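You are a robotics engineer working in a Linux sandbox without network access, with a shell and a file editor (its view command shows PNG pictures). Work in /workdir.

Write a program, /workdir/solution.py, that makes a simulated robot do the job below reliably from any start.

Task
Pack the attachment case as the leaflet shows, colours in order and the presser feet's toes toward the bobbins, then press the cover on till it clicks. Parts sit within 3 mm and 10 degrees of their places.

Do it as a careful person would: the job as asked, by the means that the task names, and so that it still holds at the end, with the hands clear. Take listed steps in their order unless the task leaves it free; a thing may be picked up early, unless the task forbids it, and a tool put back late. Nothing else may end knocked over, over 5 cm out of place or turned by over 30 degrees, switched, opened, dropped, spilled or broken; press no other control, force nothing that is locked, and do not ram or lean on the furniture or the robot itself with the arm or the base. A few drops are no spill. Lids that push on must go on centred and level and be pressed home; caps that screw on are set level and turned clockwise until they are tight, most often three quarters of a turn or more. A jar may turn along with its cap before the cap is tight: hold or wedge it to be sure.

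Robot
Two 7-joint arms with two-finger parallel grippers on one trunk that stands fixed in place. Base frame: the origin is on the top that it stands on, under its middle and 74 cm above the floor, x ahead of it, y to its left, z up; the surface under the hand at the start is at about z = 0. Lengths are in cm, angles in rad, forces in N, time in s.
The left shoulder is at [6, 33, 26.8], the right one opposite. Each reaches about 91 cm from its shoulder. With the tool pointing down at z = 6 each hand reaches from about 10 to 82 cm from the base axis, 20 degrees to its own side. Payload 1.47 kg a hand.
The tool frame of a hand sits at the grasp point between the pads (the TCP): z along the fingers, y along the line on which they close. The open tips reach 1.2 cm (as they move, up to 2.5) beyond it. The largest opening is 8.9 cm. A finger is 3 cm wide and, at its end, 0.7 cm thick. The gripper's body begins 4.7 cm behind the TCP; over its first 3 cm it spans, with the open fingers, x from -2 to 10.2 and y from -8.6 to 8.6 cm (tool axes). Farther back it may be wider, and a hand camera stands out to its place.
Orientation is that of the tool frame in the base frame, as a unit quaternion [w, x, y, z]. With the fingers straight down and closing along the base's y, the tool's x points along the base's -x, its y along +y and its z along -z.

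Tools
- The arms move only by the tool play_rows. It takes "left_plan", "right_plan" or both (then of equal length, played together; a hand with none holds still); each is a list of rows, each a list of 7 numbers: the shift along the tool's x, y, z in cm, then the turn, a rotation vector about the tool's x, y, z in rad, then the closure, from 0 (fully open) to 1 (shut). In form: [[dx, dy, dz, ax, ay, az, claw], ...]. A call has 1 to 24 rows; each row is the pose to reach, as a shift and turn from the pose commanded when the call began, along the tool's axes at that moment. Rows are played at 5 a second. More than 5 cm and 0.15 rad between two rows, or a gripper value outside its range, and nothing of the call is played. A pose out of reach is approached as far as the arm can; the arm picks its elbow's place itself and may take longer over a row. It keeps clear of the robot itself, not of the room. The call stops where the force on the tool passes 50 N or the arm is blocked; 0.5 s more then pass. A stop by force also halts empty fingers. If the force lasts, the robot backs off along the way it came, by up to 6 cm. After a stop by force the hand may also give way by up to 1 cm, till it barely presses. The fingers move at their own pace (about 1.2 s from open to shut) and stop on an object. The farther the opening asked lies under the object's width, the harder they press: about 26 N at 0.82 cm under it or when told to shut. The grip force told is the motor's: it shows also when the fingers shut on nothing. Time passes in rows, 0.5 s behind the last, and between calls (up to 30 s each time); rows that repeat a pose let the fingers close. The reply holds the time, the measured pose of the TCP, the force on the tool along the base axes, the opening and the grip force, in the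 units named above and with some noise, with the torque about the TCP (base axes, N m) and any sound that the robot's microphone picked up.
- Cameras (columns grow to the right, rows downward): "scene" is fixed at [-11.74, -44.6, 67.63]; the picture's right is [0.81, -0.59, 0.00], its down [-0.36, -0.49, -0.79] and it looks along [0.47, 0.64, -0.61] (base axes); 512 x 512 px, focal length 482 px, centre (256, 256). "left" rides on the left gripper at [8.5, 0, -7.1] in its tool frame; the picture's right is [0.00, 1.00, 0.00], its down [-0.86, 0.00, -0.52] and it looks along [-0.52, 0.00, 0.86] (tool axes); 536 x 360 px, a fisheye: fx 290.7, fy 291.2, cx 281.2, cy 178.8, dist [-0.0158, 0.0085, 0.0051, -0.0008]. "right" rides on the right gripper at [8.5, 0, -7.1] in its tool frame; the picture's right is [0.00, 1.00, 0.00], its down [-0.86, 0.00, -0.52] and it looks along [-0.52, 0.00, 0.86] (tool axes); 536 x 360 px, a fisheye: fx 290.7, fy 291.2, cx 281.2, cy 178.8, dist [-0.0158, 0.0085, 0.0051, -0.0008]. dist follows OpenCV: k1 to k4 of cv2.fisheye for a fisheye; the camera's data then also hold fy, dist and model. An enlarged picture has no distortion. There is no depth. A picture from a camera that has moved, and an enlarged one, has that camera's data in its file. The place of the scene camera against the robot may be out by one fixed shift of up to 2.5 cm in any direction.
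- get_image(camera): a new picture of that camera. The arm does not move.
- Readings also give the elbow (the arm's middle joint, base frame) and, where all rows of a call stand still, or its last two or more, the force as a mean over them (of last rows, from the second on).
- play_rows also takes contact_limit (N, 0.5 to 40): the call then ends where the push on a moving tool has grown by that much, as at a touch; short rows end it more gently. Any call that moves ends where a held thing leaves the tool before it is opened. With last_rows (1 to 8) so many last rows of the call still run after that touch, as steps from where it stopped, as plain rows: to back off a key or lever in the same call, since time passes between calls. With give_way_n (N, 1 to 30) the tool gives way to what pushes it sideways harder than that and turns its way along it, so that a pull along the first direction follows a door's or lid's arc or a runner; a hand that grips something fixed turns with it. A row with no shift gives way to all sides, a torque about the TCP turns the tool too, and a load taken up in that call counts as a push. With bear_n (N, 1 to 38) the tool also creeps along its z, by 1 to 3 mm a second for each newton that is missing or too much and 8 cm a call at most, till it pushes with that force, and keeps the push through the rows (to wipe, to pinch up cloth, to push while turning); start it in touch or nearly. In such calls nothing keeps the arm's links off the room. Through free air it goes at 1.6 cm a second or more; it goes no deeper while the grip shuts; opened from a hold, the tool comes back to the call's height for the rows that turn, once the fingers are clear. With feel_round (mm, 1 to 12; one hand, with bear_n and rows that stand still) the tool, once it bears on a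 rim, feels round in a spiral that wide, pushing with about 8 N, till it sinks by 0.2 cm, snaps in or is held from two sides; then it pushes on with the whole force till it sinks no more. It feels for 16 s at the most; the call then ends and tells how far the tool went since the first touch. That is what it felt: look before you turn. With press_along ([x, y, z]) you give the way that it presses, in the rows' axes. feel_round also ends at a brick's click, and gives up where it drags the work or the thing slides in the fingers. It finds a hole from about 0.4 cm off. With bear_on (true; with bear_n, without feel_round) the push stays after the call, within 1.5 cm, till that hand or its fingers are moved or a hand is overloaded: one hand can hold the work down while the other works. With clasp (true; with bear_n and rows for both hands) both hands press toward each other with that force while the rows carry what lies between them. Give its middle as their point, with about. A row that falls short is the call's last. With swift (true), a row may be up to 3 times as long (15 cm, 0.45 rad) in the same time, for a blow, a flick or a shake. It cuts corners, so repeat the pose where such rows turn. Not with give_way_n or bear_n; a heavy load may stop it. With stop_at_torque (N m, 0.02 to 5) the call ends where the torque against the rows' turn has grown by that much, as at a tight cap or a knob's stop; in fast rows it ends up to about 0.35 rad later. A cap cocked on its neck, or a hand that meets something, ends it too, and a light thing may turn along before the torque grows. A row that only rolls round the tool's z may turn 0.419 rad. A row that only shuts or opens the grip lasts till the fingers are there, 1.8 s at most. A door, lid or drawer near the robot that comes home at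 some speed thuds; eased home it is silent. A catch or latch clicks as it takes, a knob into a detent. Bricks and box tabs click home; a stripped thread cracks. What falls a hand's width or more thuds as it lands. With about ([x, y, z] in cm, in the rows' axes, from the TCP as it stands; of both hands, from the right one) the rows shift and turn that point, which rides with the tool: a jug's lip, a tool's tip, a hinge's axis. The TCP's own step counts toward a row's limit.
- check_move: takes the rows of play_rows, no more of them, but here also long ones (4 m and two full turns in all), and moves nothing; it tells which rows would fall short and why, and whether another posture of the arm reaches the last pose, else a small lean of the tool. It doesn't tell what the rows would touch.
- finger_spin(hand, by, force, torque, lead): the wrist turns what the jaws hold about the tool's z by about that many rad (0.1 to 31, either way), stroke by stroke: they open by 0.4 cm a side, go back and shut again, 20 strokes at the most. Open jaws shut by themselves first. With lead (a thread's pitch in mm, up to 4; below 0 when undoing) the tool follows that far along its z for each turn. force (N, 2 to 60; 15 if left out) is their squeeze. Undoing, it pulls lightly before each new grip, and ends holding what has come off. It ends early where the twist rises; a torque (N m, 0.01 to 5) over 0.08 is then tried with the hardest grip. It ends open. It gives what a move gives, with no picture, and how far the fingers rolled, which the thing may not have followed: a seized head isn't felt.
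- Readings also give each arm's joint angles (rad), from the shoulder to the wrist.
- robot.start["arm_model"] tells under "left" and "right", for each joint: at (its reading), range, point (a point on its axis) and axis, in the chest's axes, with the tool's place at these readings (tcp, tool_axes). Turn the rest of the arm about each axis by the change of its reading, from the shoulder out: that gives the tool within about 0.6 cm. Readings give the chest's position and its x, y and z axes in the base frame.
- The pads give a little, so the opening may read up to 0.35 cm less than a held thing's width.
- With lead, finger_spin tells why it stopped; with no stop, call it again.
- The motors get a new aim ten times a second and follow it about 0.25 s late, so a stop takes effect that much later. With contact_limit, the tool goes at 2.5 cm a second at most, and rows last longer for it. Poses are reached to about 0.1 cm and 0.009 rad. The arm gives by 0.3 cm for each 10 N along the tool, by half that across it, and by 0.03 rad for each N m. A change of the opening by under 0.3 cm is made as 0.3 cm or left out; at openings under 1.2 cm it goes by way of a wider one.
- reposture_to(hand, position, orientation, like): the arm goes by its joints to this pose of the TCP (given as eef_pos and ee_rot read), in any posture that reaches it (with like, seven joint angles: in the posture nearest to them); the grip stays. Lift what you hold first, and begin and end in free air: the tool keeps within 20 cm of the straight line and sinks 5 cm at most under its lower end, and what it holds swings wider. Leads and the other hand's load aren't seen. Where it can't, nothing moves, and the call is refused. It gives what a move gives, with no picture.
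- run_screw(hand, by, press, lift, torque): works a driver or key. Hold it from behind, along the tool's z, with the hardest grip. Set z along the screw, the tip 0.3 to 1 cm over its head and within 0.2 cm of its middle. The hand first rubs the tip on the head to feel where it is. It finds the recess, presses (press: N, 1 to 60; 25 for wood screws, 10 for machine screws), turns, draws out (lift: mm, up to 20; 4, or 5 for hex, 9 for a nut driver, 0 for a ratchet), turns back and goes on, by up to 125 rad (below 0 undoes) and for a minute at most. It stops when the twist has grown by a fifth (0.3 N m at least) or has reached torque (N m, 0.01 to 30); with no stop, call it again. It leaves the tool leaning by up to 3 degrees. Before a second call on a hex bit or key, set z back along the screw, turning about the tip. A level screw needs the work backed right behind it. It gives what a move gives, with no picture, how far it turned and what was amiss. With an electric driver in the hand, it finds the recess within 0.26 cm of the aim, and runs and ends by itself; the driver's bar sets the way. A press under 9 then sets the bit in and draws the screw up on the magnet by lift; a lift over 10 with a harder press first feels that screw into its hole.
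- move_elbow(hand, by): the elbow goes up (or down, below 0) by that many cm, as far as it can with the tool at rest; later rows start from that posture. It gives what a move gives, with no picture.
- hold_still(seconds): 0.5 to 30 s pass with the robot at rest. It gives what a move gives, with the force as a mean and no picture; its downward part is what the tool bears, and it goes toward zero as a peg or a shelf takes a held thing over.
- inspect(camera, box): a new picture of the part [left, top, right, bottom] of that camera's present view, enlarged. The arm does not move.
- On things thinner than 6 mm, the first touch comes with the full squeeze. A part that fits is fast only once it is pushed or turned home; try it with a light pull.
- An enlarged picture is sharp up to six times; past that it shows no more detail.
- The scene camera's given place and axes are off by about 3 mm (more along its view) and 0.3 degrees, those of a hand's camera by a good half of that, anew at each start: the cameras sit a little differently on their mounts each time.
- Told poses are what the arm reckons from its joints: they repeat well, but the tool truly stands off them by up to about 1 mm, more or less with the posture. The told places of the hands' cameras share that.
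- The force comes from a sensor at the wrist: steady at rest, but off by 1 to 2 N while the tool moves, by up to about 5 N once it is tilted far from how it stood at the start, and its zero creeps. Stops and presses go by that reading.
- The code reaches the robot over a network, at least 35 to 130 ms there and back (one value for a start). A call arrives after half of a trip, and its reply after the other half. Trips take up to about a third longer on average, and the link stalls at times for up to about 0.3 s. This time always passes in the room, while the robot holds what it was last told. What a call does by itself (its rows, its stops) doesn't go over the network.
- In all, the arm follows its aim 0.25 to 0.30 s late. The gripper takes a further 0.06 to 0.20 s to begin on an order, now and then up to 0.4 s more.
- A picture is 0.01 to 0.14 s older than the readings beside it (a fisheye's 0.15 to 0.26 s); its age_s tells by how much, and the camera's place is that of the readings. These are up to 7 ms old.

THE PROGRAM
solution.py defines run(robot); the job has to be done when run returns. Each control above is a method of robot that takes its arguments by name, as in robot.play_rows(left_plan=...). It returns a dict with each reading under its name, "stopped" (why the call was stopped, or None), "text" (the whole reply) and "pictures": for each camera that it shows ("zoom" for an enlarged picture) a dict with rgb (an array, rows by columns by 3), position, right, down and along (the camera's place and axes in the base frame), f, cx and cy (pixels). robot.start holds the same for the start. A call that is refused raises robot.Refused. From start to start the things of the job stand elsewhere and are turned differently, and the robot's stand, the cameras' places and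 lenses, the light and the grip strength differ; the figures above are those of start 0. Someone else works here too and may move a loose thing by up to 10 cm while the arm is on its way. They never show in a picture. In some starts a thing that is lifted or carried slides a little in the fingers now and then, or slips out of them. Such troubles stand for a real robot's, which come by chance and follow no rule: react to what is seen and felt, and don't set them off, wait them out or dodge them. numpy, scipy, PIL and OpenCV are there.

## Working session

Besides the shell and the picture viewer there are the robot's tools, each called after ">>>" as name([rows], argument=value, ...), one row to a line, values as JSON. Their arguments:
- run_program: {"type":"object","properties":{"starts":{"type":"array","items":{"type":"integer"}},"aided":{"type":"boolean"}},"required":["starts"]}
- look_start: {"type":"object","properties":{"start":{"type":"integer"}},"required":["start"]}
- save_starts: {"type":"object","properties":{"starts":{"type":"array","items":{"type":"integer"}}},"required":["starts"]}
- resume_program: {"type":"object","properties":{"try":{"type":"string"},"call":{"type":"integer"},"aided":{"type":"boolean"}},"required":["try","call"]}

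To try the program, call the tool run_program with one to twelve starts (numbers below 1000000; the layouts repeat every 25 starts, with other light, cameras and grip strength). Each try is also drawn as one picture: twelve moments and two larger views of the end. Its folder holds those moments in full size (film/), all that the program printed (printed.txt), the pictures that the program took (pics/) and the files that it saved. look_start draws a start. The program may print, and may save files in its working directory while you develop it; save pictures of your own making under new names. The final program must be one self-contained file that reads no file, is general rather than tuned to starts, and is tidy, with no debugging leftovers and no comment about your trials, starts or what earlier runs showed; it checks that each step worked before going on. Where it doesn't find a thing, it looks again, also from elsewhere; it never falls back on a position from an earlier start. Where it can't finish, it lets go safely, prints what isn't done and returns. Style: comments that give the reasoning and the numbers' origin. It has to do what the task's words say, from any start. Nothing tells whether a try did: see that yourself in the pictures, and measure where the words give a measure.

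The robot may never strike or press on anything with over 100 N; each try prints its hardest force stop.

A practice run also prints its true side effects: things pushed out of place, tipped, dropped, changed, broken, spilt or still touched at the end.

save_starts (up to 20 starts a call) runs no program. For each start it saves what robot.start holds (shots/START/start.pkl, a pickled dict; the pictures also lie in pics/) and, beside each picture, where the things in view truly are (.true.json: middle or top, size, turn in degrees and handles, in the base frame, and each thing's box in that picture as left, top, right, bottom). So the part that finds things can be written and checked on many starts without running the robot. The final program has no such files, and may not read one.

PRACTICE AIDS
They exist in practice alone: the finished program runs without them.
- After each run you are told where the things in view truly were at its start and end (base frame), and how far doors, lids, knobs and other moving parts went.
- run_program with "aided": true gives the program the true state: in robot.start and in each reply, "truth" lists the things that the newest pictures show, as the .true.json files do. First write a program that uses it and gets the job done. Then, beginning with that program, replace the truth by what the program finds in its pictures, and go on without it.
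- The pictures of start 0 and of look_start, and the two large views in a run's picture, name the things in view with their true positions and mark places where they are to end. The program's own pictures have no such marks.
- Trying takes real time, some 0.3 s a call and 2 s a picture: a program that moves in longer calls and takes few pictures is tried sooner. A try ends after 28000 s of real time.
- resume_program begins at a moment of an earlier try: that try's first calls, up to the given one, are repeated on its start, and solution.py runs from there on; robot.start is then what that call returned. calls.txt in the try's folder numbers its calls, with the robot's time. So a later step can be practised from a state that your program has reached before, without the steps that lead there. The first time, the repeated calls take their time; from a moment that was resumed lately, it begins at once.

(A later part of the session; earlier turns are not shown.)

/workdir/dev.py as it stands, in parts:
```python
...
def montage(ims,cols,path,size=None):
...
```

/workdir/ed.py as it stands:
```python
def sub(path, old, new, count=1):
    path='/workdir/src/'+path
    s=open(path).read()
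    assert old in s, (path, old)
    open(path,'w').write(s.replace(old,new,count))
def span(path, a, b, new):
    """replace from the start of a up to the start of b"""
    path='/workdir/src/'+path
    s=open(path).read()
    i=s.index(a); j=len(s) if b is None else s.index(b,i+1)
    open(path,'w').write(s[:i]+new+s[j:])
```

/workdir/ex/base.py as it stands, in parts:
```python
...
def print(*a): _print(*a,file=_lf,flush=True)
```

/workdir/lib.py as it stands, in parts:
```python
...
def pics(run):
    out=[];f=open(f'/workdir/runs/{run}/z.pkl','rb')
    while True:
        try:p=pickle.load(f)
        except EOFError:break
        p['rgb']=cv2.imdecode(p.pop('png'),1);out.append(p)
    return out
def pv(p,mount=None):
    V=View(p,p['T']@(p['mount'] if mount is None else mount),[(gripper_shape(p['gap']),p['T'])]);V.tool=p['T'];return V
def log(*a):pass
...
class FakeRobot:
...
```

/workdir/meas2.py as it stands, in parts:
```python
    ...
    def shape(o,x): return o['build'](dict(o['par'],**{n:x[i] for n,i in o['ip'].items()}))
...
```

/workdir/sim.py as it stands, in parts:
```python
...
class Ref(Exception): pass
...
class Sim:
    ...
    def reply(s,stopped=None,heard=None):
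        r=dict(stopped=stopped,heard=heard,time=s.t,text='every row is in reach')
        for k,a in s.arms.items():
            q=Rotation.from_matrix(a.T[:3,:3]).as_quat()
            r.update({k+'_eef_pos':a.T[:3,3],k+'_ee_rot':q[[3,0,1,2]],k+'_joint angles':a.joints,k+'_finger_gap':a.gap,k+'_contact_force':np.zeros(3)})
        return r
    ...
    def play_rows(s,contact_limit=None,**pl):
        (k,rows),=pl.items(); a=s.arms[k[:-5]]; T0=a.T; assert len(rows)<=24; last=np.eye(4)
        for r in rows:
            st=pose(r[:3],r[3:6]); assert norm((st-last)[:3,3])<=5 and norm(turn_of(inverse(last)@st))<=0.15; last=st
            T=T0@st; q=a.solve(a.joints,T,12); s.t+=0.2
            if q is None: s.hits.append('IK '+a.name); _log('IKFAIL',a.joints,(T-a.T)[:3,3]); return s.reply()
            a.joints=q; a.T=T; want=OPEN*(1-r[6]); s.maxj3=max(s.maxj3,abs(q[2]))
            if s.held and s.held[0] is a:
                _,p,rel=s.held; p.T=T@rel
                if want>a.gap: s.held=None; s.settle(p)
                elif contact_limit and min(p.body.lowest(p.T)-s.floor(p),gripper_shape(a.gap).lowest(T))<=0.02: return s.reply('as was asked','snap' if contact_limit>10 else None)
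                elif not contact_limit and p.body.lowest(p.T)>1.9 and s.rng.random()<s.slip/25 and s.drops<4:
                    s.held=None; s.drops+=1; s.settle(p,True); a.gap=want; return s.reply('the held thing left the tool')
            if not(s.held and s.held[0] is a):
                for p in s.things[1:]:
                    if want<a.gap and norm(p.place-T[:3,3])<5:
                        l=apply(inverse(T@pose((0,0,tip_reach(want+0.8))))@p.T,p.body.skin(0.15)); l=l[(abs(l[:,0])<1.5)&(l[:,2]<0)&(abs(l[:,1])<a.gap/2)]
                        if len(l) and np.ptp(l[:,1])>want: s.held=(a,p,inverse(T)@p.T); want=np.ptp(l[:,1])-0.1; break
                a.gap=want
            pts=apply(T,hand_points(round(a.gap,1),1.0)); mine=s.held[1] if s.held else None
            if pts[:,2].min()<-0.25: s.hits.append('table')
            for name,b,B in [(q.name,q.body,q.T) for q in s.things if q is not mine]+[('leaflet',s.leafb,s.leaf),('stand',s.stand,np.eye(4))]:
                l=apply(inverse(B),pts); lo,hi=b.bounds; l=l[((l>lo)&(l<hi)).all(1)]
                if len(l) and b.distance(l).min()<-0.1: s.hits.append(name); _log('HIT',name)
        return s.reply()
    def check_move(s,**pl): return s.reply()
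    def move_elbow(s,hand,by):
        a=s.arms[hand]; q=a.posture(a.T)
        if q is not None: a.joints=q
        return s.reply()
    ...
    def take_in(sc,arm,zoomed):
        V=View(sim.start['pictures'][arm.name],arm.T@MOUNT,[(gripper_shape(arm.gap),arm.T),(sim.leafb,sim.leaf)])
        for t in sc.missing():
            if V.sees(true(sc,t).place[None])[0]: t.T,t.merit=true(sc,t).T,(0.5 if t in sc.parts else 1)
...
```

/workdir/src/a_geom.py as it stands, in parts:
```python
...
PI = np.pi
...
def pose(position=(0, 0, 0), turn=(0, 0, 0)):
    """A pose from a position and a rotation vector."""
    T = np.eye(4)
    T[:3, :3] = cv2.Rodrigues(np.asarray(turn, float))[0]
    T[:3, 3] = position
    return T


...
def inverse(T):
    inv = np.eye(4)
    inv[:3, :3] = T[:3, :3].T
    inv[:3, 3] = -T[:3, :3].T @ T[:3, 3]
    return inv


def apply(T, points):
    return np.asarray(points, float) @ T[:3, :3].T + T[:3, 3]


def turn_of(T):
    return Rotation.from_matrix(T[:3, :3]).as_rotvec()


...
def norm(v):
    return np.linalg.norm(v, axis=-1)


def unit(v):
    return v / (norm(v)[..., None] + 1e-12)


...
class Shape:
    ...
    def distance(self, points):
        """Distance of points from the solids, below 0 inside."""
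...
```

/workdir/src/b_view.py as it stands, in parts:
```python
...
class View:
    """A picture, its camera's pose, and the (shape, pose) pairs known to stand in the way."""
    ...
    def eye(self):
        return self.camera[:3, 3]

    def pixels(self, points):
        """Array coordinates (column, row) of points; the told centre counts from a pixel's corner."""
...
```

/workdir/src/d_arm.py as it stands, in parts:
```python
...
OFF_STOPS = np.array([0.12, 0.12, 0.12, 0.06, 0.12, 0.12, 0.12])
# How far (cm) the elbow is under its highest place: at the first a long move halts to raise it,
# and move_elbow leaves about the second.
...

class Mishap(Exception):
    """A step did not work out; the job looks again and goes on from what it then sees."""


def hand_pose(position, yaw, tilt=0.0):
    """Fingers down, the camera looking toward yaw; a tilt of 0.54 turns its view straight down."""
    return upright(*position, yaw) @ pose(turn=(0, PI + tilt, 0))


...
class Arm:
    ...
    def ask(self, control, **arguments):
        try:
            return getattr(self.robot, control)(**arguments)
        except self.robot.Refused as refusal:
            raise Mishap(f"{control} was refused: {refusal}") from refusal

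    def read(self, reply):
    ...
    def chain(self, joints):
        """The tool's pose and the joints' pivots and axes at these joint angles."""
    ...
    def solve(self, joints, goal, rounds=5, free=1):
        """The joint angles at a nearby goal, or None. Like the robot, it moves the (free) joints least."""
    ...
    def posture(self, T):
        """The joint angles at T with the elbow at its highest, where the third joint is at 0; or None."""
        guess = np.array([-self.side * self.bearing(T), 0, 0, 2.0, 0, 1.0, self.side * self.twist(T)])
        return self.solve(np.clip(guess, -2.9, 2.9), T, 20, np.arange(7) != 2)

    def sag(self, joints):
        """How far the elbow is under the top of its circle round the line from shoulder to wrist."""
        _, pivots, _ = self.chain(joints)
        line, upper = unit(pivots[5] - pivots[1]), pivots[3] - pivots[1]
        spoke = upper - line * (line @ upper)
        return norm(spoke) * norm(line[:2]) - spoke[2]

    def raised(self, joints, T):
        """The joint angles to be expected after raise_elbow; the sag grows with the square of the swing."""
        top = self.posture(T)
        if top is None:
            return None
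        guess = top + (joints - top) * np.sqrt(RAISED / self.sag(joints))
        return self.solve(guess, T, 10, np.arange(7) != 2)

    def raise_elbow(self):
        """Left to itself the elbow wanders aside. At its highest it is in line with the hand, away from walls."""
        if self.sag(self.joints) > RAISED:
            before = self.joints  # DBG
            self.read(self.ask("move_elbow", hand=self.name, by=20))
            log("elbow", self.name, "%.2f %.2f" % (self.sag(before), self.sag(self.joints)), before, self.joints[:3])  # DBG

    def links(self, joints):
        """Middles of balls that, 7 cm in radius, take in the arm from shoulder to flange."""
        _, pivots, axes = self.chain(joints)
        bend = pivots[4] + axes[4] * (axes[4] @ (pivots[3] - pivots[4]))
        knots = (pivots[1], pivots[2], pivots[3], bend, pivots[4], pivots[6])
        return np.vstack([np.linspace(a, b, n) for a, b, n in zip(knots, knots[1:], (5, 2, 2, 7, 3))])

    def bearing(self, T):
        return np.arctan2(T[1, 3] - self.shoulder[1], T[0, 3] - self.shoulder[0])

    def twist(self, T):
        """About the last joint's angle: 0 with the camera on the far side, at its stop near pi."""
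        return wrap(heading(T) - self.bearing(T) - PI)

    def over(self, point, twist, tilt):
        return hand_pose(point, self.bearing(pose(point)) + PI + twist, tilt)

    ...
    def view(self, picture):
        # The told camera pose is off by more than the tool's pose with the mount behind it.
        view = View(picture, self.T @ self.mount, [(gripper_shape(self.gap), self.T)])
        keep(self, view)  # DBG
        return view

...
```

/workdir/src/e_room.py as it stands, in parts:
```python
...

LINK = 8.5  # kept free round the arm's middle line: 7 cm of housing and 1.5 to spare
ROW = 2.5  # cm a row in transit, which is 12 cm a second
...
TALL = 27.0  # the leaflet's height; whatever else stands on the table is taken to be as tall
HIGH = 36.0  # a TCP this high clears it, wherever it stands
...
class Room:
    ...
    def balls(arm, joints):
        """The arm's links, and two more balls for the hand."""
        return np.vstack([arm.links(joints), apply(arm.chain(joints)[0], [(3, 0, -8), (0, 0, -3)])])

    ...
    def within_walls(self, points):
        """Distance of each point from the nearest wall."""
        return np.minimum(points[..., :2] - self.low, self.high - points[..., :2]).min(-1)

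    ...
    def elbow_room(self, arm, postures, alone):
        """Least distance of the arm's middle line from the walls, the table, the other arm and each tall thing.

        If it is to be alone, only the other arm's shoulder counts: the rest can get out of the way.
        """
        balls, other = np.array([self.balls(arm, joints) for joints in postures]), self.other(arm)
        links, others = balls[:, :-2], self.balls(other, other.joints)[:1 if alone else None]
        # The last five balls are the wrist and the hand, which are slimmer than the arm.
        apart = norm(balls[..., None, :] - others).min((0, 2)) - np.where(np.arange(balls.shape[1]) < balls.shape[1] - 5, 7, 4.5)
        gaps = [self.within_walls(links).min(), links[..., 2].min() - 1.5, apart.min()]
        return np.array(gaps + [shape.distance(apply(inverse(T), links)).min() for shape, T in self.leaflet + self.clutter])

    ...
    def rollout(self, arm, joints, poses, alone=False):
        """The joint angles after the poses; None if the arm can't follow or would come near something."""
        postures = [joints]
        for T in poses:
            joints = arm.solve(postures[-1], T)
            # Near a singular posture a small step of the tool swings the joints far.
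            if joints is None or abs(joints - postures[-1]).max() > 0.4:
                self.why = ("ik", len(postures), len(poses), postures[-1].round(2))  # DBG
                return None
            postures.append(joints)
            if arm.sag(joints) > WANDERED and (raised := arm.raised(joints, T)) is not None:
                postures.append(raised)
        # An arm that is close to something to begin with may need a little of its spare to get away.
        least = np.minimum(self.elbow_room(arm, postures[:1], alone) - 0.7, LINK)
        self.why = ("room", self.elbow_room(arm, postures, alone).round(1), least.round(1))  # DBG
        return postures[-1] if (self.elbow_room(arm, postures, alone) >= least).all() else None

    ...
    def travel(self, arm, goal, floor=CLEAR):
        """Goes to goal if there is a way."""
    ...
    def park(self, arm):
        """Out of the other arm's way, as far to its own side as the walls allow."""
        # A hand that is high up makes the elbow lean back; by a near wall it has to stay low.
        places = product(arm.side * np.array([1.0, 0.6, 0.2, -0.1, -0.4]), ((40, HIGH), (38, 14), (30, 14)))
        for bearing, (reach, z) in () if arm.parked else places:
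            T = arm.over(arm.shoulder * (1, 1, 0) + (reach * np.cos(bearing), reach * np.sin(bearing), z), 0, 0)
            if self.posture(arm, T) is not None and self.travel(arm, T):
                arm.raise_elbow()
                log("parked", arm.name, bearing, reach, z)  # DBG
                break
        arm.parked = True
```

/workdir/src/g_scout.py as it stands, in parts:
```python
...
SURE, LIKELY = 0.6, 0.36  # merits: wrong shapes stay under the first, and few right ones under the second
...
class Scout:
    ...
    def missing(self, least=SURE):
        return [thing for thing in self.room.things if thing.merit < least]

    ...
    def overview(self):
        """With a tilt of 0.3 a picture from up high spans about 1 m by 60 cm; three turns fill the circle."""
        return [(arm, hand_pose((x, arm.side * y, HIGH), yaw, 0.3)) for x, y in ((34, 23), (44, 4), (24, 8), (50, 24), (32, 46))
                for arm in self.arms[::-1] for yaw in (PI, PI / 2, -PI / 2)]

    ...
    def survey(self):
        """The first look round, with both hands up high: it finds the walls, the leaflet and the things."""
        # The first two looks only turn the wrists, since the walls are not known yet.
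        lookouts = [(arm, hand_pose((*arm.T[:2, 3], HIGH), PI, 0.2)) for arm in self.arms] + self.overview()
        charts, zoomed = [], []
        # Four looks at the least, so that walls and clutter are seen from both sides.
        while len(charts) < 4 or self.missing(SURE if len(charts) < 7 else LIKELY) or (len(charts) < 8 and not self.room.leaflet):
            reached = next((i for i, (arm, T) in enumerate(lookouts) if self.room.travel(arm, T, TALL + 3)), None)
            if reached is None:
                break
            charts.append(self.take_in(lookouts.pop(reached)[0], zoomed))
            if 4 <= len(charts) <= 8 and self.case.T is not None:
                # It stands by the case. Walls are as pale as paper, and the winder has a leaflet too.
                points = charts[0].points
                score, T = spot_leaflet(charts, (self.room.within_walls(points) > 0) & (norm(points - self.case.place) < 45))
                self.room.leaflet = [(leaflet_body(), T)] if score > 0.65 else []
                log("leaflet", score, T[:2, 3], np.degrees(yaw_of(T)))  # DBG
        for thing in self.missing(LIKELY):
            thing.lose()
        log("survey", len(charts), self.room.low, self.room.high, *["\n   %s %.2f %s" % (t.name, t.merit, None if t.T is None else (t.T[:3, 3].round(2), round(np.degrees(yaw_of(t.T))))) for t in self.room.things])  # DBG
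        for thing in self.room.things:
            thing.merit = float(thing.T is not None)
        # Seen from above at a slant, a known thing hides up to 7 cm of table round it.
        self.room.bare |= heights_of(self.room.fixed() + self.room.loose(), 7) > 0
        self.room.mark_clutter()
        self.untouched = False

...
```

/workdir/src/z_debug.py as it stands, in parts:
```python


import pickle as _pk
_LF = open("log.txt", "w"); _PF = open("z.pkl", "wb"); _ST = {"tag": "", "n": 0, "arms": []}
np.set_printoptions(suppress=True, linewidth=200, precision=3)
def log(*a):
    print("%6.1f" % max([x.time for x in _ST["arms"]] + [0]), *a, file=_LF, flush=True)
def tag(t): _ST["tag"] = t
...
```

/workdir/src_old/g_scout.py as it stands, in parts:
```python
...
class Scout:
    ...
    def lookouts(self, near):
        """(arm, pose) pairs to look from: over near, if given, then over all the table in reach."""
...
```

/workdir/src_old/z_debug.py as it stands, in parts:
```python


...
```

View /workdir/v/a.png

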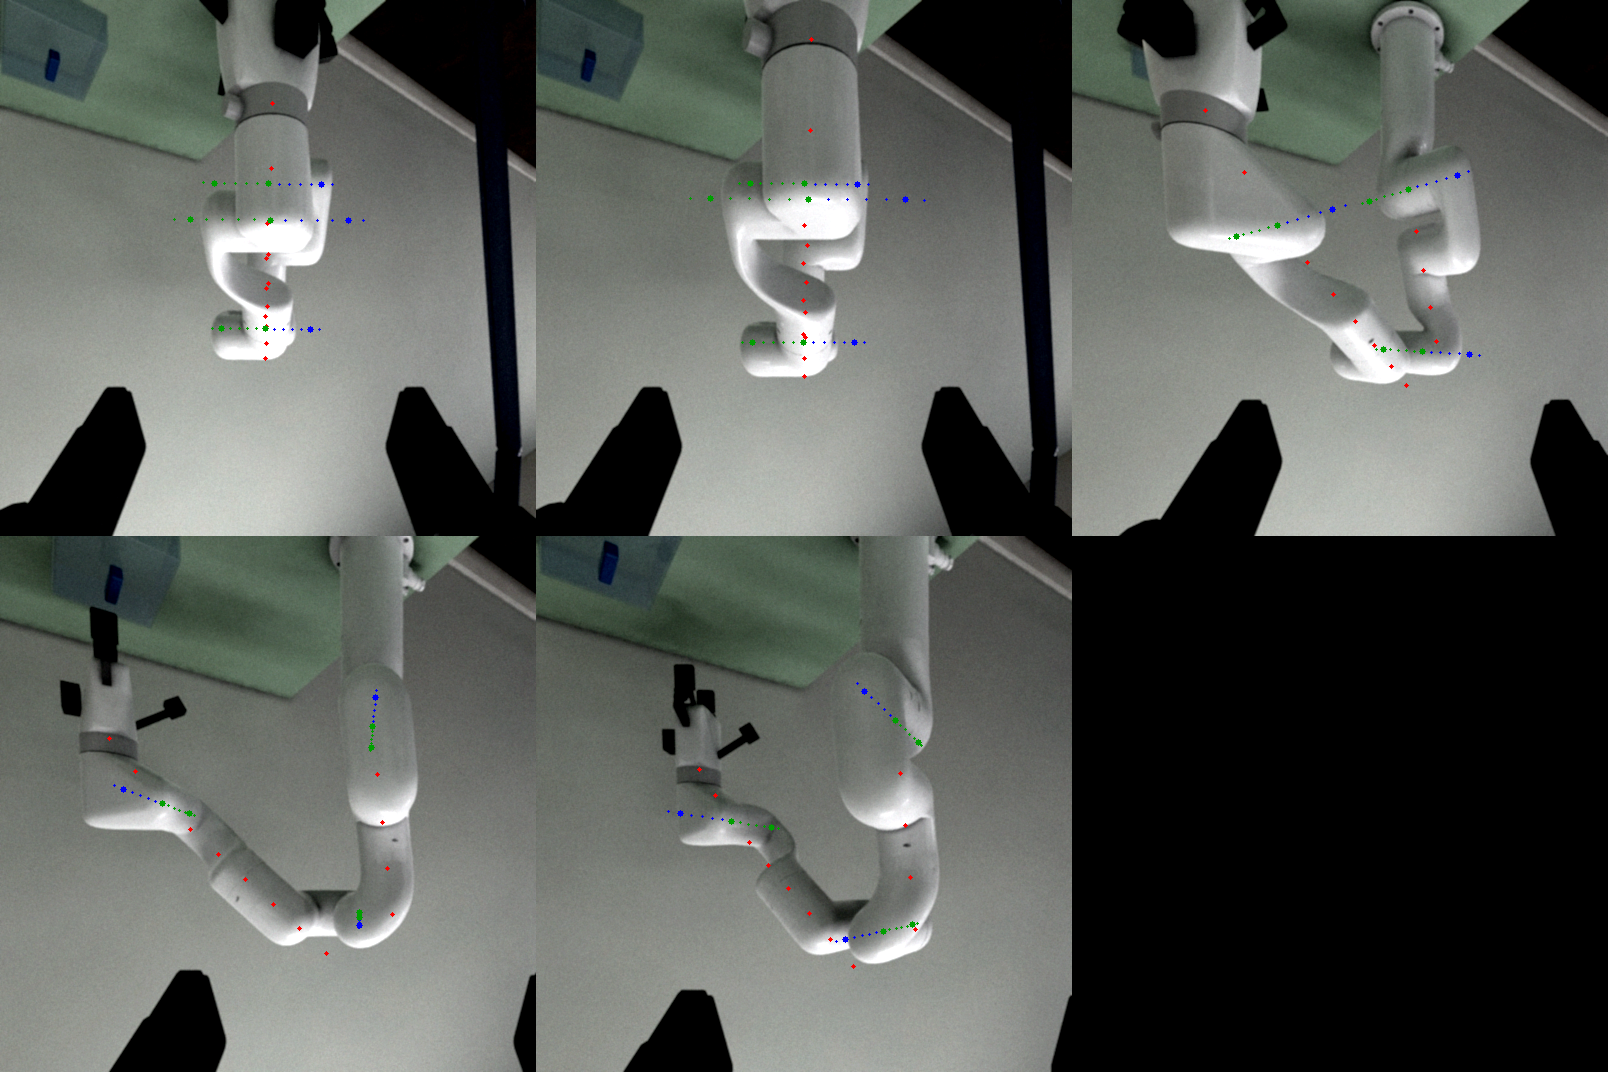

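```bash
cd /workdir && cat > tmp.py <<'EOF'
from ed import *
span('d_arm.py','    def links(self, joints):','    def bearing','''    def links(self, joints):
        """Middles of balls, 6 cm in radius, that take in the arm from shoulder to flange.

        Measured in pictures from the other hand: the housings of the second, fourth and sixth
        joints stand out along their axes by 11.7 cm to the right, 12 and 8.5 cm to the left.
        """
        T, pivots, axes = self.chain(joints)
        shoulder, elbow, wrist, flange = pivots[[1, 3, 4, 6]]
        up, out = unit(pivots[2] - shoulder), axes[4] * np.sign(axes[4] @ (wrist - elbow))
        ends = [(shoulder - 7.5 * axes[1], shoulder - 7.5 * axes[1] + 13 * up), (shoulder, shoulder + 25 * up),
                (elbow - axes[3], elbow + 8 * axes[3]), (elbow + 8 * axes[3], wrist - 25 * out + 3 * axes[3]),
                (wrist - 26 * out, wrist), (wrist - 12 * out + 2 * axes[5], wrist + 4.5 * axes[5]),
                (flange - 10 * T[:3, 2], flange)]
        return np.vstack([np.linspace(a, b, n) for (a, b), n in zip(ends, (3, 5, 2, 3, 6, 3, 3))])

''')
EOF
python tmp.py; cat > tmp.py <<'EOF'
from lib import *
R=FakeRobot(0); L=Arm(R,'left'); A=Arm(R,'right')
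print(L.axes[[1,3,5]],A.axes[[1,3,5]])
def ov(V,arm,q,gain=1.9):
    im=np.clip((V.image-40)*gain,0,255).astype(np.uint8).copy(); m=np.zeros(im.shape[:2],np.uint8)
    d=unit(np.random.default_rng(0).normal(size=(300,3)))
    for b in arm.links(q):
        cv2.fillConvexPoly(m,cv2.convexHull(np.rint(V.pixels(b+6*d)).astype(np.int32)),1)
    cv2.drawContours(im,cv2.findContours(m,cv2.RETR_LIST,cv2.CHAIN_APPROX_NONE)[0],-1,(255,0,0),1); return im
ims=[ov(pv(p),L,p['tag'][1]) for p in pics('026_start0')]
p=R.start['pictures']['scene']; C=pose(p['position']); C[:3,:3]=np.array([p['right'],p['down'],p['along']]).T
ims.append(ov(View(p,C),A,A.joints,1.4))
montage(ims,3,'v/a.png')
EOF
python tmp.py
```

```text
[[ 0.605  0.797  0.   ]
 [ 0.366  0.923 -0.12 ]
 [ 0.401  0.916  0.   ]] [[-0.982  0.191  0.   ]
 [-0.514  0.746  0.423]
 [-0.669  0.743 -0.   ]]
```

View /workdir/v/a.png

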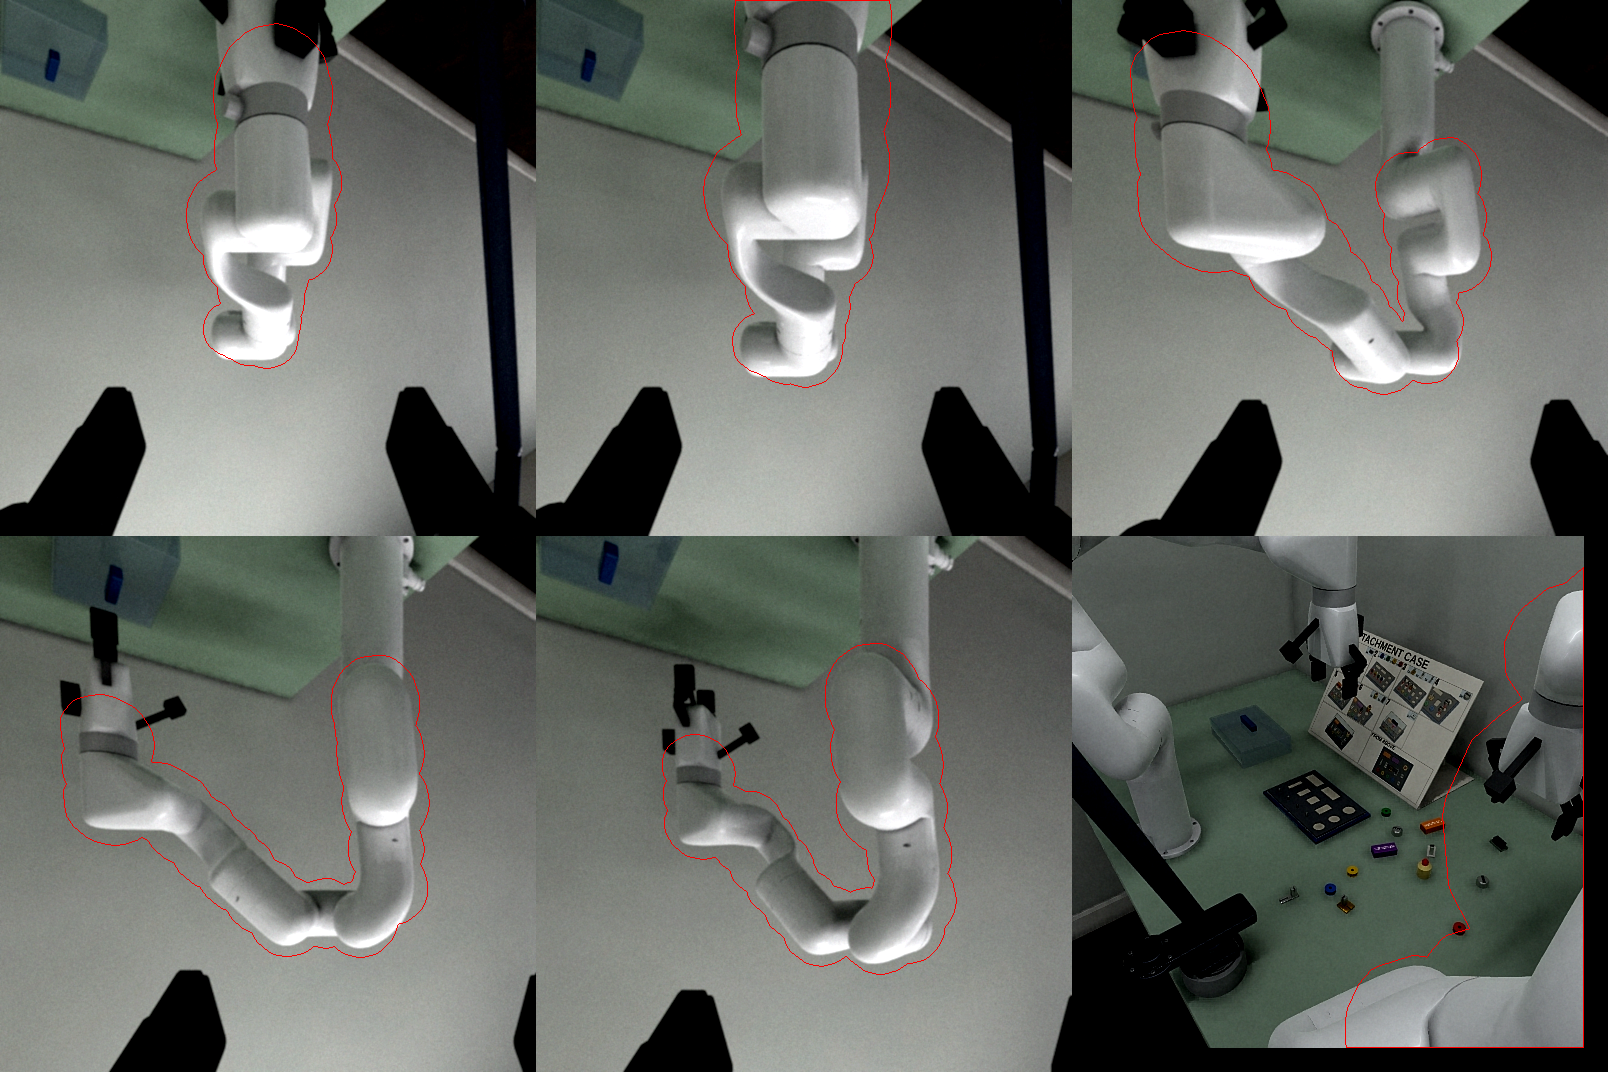

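```bash
cd /workdir && cat > tmp.py <<'EOF'
from lib import *
R=FakeRobot(23); L=Arm(R,'left')
print('contact',49-L.links(np.array([0.646,-0.284,-0.421,1.937,-0.12,1.464,0.143]))[:,1].max())
def ov(V,arms,gain=1.9):
    im=np.clip((V.image-20)*gain,0,255).astype(np.uint8).copy(); m=np.zeros(im.shape[:2],np.uint8)
    d=unit(np.random.default_rng(0).normal(size=(300,3)))
    for b in np.vstack([a.links(a.joints) for a in arms]):
        cv2.fillConvexPoly(m,cv2.convexHull(np.rint(V.pixels(b+6*d)).astype(np.int32)),1)
    cv2.drawContours(im,cv2.findContours(m,cv2.RETR_LIST,cv2.CHAIN_APPROX_NONE)[0],-1,(255,0,0),1); return im
ims=[]
for n in (23,21,3):
    R=FakeRobot(n); A=Arm(R,'right'); L=Arm(R,'left')
    print(n,'left start room',[49,49,54][len(ims)]-L.links(L.joints)[:,1].max())
    p=R.start['pictures']['scene']; C=pose(p['position']); C[:3,:3]=np.array([p['right'],p['down'],p['along']]).T
    ims.append(ov(View(p,C),[A],1.3))
montage(ims,3,'v/a.png')
mx=0
for n in range(25):
    A=Arm(FakeRobot(n),'right')
EOF
python tmp.py
```

```text
contact 4.371231311694842
23 left start room 15.979999999999997
21 left start room 16.0
3 left start room 21.020000000000003
```

View /workdir/v/a.png

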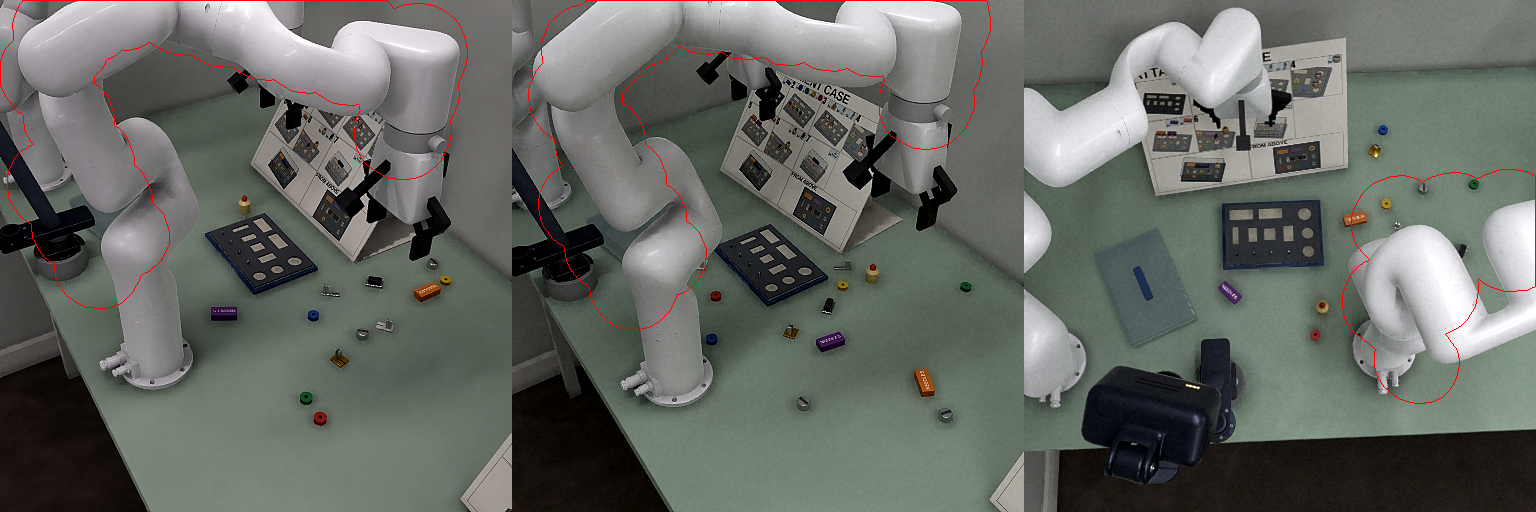

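```bash
cd /workdir && cp tmp.py t_links.py && cat > tmp.py <<'EOF'
from ed import *
span('d_arm.py','    def links(self, joints):','    def bearing','''    def links(self, joints):
        """Middles of balls, 6 cm in radius, that take in the arm from shoulder to flange.

        Measured in pictures from the other hand: along their axes the second joint's housing stands
        out by 11.7 cm toward the other arm, the fourth's and the sixth's by 12 and 8.5 cm away from it.
        """
        T, pivots, axes = self.chain(joints)
        shoulder, elbow, wrist, flange = pivots[[1, 3, 4, 6]]
        second, fourth, sixth = self.side * axes[1::2]
        up, out = unit(pivots[2] - shoulder), axes[4] * np.sign(axes[4] @ (wrist - elbow))
        ends = [(shoulder, shoulder + 25 * up), (shoulder - 7.5 * second, shoulder - 7.5 * second + 13 * up),
                (elbow - fourth, elbow + 7.5 * fourth), (elbow + 7.5 * fourth, wrist - 25 * out + 3 * fourth),
                (wrist - 26 * out, wrist), (wrist - 12 * out + 2 * sixth, wrist + 4 * sixth),
                (flange - 10 * T[:3, 2], flange)]
        return np.vstack([np.linspace(a, b, n) for (a, b), n in zip(ends, (5, 3, 2, 3, 6, 3, 3))])

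''')
EOF
python tmp.py; python t_links.py; python - <<'EOF'
import sys; sys.path.insert(0,'/workdir')
from lib import *
# deviation of the tool while the joints go straight to the top posture
A=Arm(FakeRobot(0),'left')
for P in ((40,25,10),(25,20,10),(55,0,10),(30,50,36),(65,10,8)):
    T=A.over(np.array(P,float),0.5,0); top=A.posture(T)
    for j3 in (0.3,0.6,0.9,1.3):
        q=top
        for a in np.linspace(0,j3,8):
            q2=q.copy(); q2[2]=a; q=A.solve(q2,T,20,np.arange(7)!=2)
            if q is None: break
        if q is None: continue
        M=A.chain((q+top)/2)[0]; print(P,j3,'sag %.2f'%A.sag(q),(M-T)[:3,3].round(2),'%.3f'%norm(turn_of(inverse(T)@M)))
EOF
```

```text
contact 4.853693761455958
23 left start room 15.979999999999997
21 left start room 16.0
3 left start room 21.020000000000003
(40, 25, 10) 0.3 sag 0.05 [ 0.01 -0.01  0.07] 0.002
(40, 25, 10) 0.6 sag 0.22 [ 0.11 -0.08  0.34] 0.008
(40, 25, 10) 0.9 sag 0.71 [ 0.31 -0.26  1.02] 0.024
(40, 25, 10) 1.3 sag 4.93 [ 0.81 -1.09  4.89] 0.097
(25, 20, 10) 0.3 sag 0.63 [ 0.02 -0.01  0.14] 0.002
(25, 20, 10) 0.6 sag 2.80 [0.06 0.01 0.62] 0.006
(25, 20, 10) 0.9 sag 8.00 [0.01 0.06 1.8 ] 0.019
(55, 0, 10) 0.3 sag 0.24 [-0.15  0.07 -0.29] 0.008
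(55, 0, 10) 0.6 sag 1.09 [-0.62  0.16 -1.3 ] 0.034
(55, 0, 10) 0.9 sag 3.00 [-1.89  0.21 -3.32] 0.092
(55, 0, 10) 1.3 sag 8.69 [-6.12 -0.18 -7.93] 0.253
(30, 50, 36) 0.3 sag 0.78 [-0.18 -0.14  0.32] 0.007
(30, 50, 36) 0.6 sag 4.66 [-1.1  -0.88  1.82] 0.036
(65, 10, 8) 0.3 sag 0.32 [-0.2   0.04 -0.35] 0.009
(65, 10, 8) 0.6 sag 1.40 [-0.84 -0.05 -1.5 ] 0.040
(65, 10, 8) 0.9 sag 3.56 [-2.33 -0.51 -3.57] 0.101
(65, 10, 8) 1.3 sag 8.76 [-6.28 -2.29 -7.56] 0.248
```

View /workdir/v/a.png

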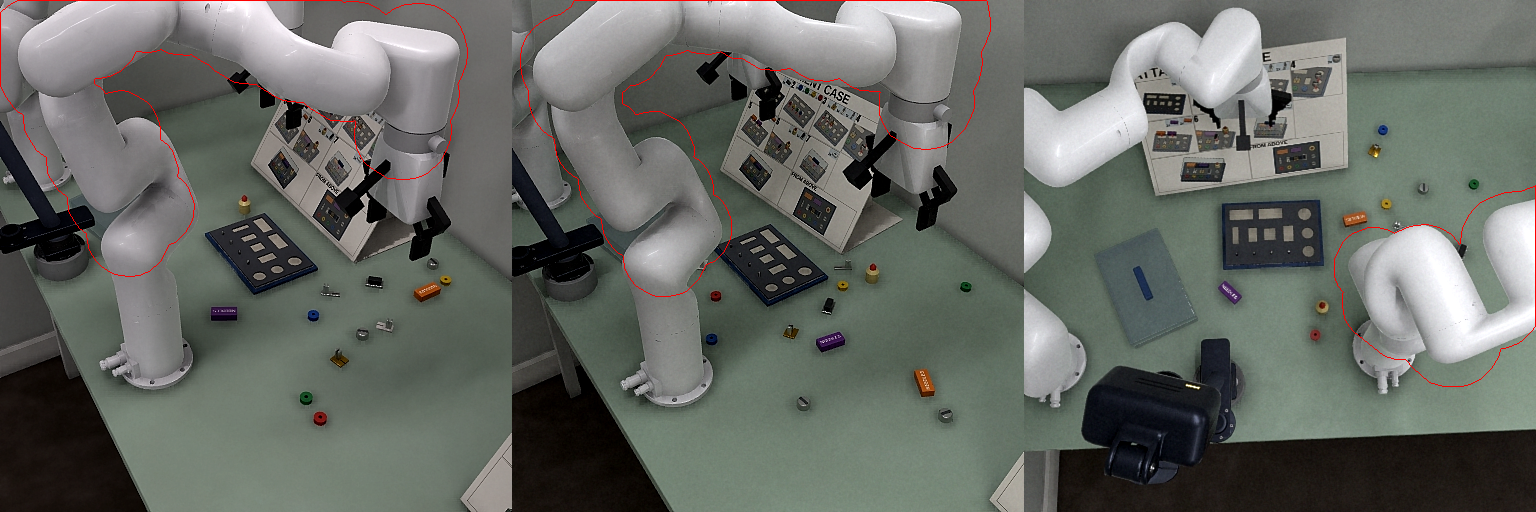

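```bash
cd /workdir && cat > tmp.py <<'EOF'
from ed import *
span('d_arm.py','# How far (cm) the elbow is under','class Mishap','''# How far (cm) the elbow may sink under its highest place before a move, and before a long move
# halts to raise it. Sideways that is a swing of about 3 and 8 cm.
SLIGHT, WANDERED = 0.2, 1.3


''')
span('d_arm.py','    def raised(self, joints, T):','    def links(','''    def raise_elbow(self):
        """Left to itself the elbow wanders aside. At its highest it is in line with the hand, away from walls."""
        top = self.posture(self.aim)
        if top is None or self.sag(self.joints) < SLIGHT:
            return
        x, y, z, w = Rotation.from_matrix(self.aim[:3, :3]).as_quat().tolist()
        place = dict(hand=self.name, position=self.aim[:3, 3].tolist(), orientation=[w, x, y, z])
        before = self.joints  # DBG
        try:
            # The joints go straight to the new posture; in steps of 0.35 rad the tool strays by under 5 mm.
            for like in np.linspace(self.joints, top, int(abs(self.joints[2]) / 0.35) + 2)[1:]:
                self.read(self.ask("reposture_to", like=like.tolist(), **place))
        except Mishap:
            log("REFUSED reposture", self.aim[:3, 3])  # DBG
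            self.read(self.ask("move_elbow", hand=self.name, by=20))
        log("elbow", self.name, "%.2f %.2f" % (self.sag(before), self.sag(self.joints)), before[:3], self.joints[:3], (self.T - self.aim)[:3, 3])  # DBG

''')
sub('e_room.py','LINK = 8.5  # kept free round the arm\'s middle line: 7 cm of housing and 1.5 to spare','LINK = 7.0  # kept free round the middles of the arm\'s balls; the housings end 2 cm short of that')
sub('e_room.py','''        """Least distance of the arm's middle line from''','''        """Least distance of the arm's balls from''')
sub('e_room.py','''        apart = norm(balls[..., None, :] - others).min((0, 2)) - np.where(np.arange(balls.shape[1]) < balls.shape[1] - 5, 7, 4.5)
        gaps = [self.within_walls(links).min(), links[..., 2].min() - 1.5, apart.min()]
''','''        apart = norm(balls[..., None, :] - others).min() - 6
        gaps = [self.within_walls(links).min(), links[..., 2].min() - 1.5, apart]
''')
sub('e_room.py','''        # The last five balls are the wrist and the hand, which are slimmer than the arm.
''','')
sub('e_room.py','''(raised := arm.raised(joints, T)) is not None:
                postures.append(raised)''','''(top := arm.posture(T)) is not None:
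                postures.append(top)''')
sub('e_room.py','((40, HIGH), (38, 14), (30, 14)))','((40, HIGH), (52, HIGH), (38, 14)))')
sub('e_room.py','''        # A hand that is high up makes the elbow lean back; by a near wall it has to stay low.
        places = product(arm.side * np.array([1.0, 0.6, 0.2, -0.1, -0.4]),''','''        # A hand that is high up and near makes the elbow lean back; by a wall it has to be far out or low.
        places = product(arm.side * np.array([1.0, 0.6, 0.2, -0.1, -0.3, -0.5]),''')
span('g_scout.py','        # The first two looks only turn','            if 4 <= len(charts) <= 8','''        charts, zoomed, lookouts = [], [], self.overview()
        for arm in self.arms:
            # The first look only turns the wrist, since the walls are not known yet.
            if self.room.travel(arm, hand_pose((*arm.T[:2, 3], HIGH), PI, 0.2), TALL + 3):
                charts.append(self.take_in(arm, zoomed))
        while True:
            # A side wall shows only from its own side. Four looks at the least show what is behind tall things.
            unseen = {-1, 1} - {np.sign(chart.view.eye[1]) for chart in charts if abs(chart.view.eye[1]) > 18}
            wanting = len(charts) < 4 or (len(charts) < 8 and (unseen or not self.room.leaflet))
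            if not wanting and not self.missing(SURE if len(charts) < 7 else LIKELY):
                break
            lookouts.sort(key=lambda lookout: lookout[0].side not in unseen or abs(lookout[1][1, 3]) < 20)
            reached = next((i for i, (arm, T) in enumerate(lookouts) if self.room.travel(arm, T, TALL + 3)), None)
            if reached is None:
                break
            charts.append(self.take_in(lookouts.pop(reached)[0], zoomed))
''')
EOF
python tmp.py
python - <<'EOF'
s=open('/workdir/sim.py').read()
s=s.replace("    def move_elbow(s,hand,by):","""    def reposture_to(s,hand,position,orientation,like):
        a=s.arms[hand]; q=a.solve(np.array(like),a.T,20,np.arange(7)!=2); s.t+=1.2
        if q is None: raise Ref('no')
        a.joints=q; s.body(a); return s.reply()
    def body(s,a):
        B=a.links(a.joints)
        if min((s.high+1-B[:,:2]).min(),s.leafb.distance(apply(inverse(s.leaf),B)).min())<5.5: s.hits.append('ARM '+a.name)
    def move_elbow(s,hand,by):""")
s=s.replace("a.joints=q; a.T=T; want","a.joints=q; a.T=T; s.body(a); want")
open('/workdir/sim.py','w').write(s)
EOF
cd /workdir; python sim.py 0 0 21 23 3 & python sim.py 0 0 6 9 12 0; wait; grep -h parked v/sim_2[13]_0.txt v/sim_3_0.txt
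```

```text
21 0 ok t 322 cpu 11 steps 17 max 2 drops 0 puts 2 failopt 0 parks 3 j3 1.1 top 7.1 mis 0 
23 0 ok t 303 cpu 15 steps 16 max 2 drops 0 puts 1 failopt 9 parks 4 j3 1.3 top 7.1 mis 0 
6 0 ok t 284 cpu 28 steps 18 max 2 drops 0 puts 3 failopt 23 parks 2 j3 0.7 top 7.1 mis 0 
9 0 ok t 355 cpu 17 steps 17 max 2 drops 0 puts 2 failopt 8 parks 6 j3 1.1 top 8.2 mis 0 
3 0 ok t 391 cpu 28 steps 19 max 2 drops 0 puts 4 failopt 11 parks 6 j3 1.3 top 10.4 mis 0 
12 0 BAD ['cover', 'red bobbin'] t 377 cpu 118 steps 24 max 12 drops 0 puts 12 failopt 226 parks 4 j3 0.7 top 5.5 mis 0 
0 0 ok t 287 cpu 9 steps 15 max 2 drops 0 puts 0 failopt 0 parks 4 j3 0.8 top 7.2 mis 0 
parked right -1.0 40 36.0
parked left -0.1 52 36.0
parked right -1.0 40 36.0
parked left -0.1 52 36.0
parked right -1.0 40 36.0
parked left -0.1 52 36.0
parked right -1.0 40 36.0
parked left 0.2 40 36.0
parked right -1.0 40 36.0
parked left 0.2 52 36.0
parked right -1.0 40 36.0
parked left 0.2 40 36.0
parked right -1.0 40 36.0
```

```bash
cd /workdir && ls && wc -l src/*.py && cat build.py && cat ed.py
```

```text
build.py
dev.py
ed.py
ex
kin_test.py
lib.py
m_case.py
m_case2.py
m_parts.py
m_parts2.py
maps.py
meas.py
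meas2.py
mont.py
pics
runs
shots
sim.py
solution.py
src
src_old
start0
t_blob.py
t_cal.py
t_cal2.py
t_case.py
t_case2.py
t_case3.py
t_cls.py
t_fall.py
t_fing.py
t_grip.py
t_hand.py
t_held.py
t_leaf.py
t_links.py
t_odd.py
t_off.py
t_seat.py
t_study.py
t_tumble.py
t_wall.py
tmp.py
v
   269 src/a_geom.py
   166 src/b_view.py
   222 src/c_things.py
   245 src/d_arm.py
   276 src/e_room.py
   303 src/f_find.py
   380 src/g_scout.py
   248 src/h_plan.py
   296 src/i_job.py
    13 src/z_debug.py
  2418 total
import glob,sys
mode=sys.argv[1] if len(sys.argv)>1 else 'debug'
files=sorted(glob.glob('/workdir/src/[a-y]_*.py'))
if mode=='final':
    out=''.join(l for f in files for l in open(f) if not l.rstrip().endswith('# DBG'))
else:
    out=''.join(open(f).read() for f in files+['/workdir/src/z_debug.py']+sys.argv[2:])
compile(out,'solution.py','exec')
open('/workdir/solution.py','w').write(out);print(mode,out.count('\n'),'lines')
def sub(path, old, new, count=1):
    path='/workdir/src/'+path
    s=open(path).read()
    assert old in s, (path, old)
    open(path,'w').write(s.replace(old,new,count))
def span(path, a, b, new):
    """replace from the start of a up to the start of b"""
    path='/workdir/src/'+path
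    s=open(path).read()
    i=s.index(a); j=len(s) if b is None else s.index(b,i+1)
    open(path,'w').write(s[:i]+new+s[j:])
```

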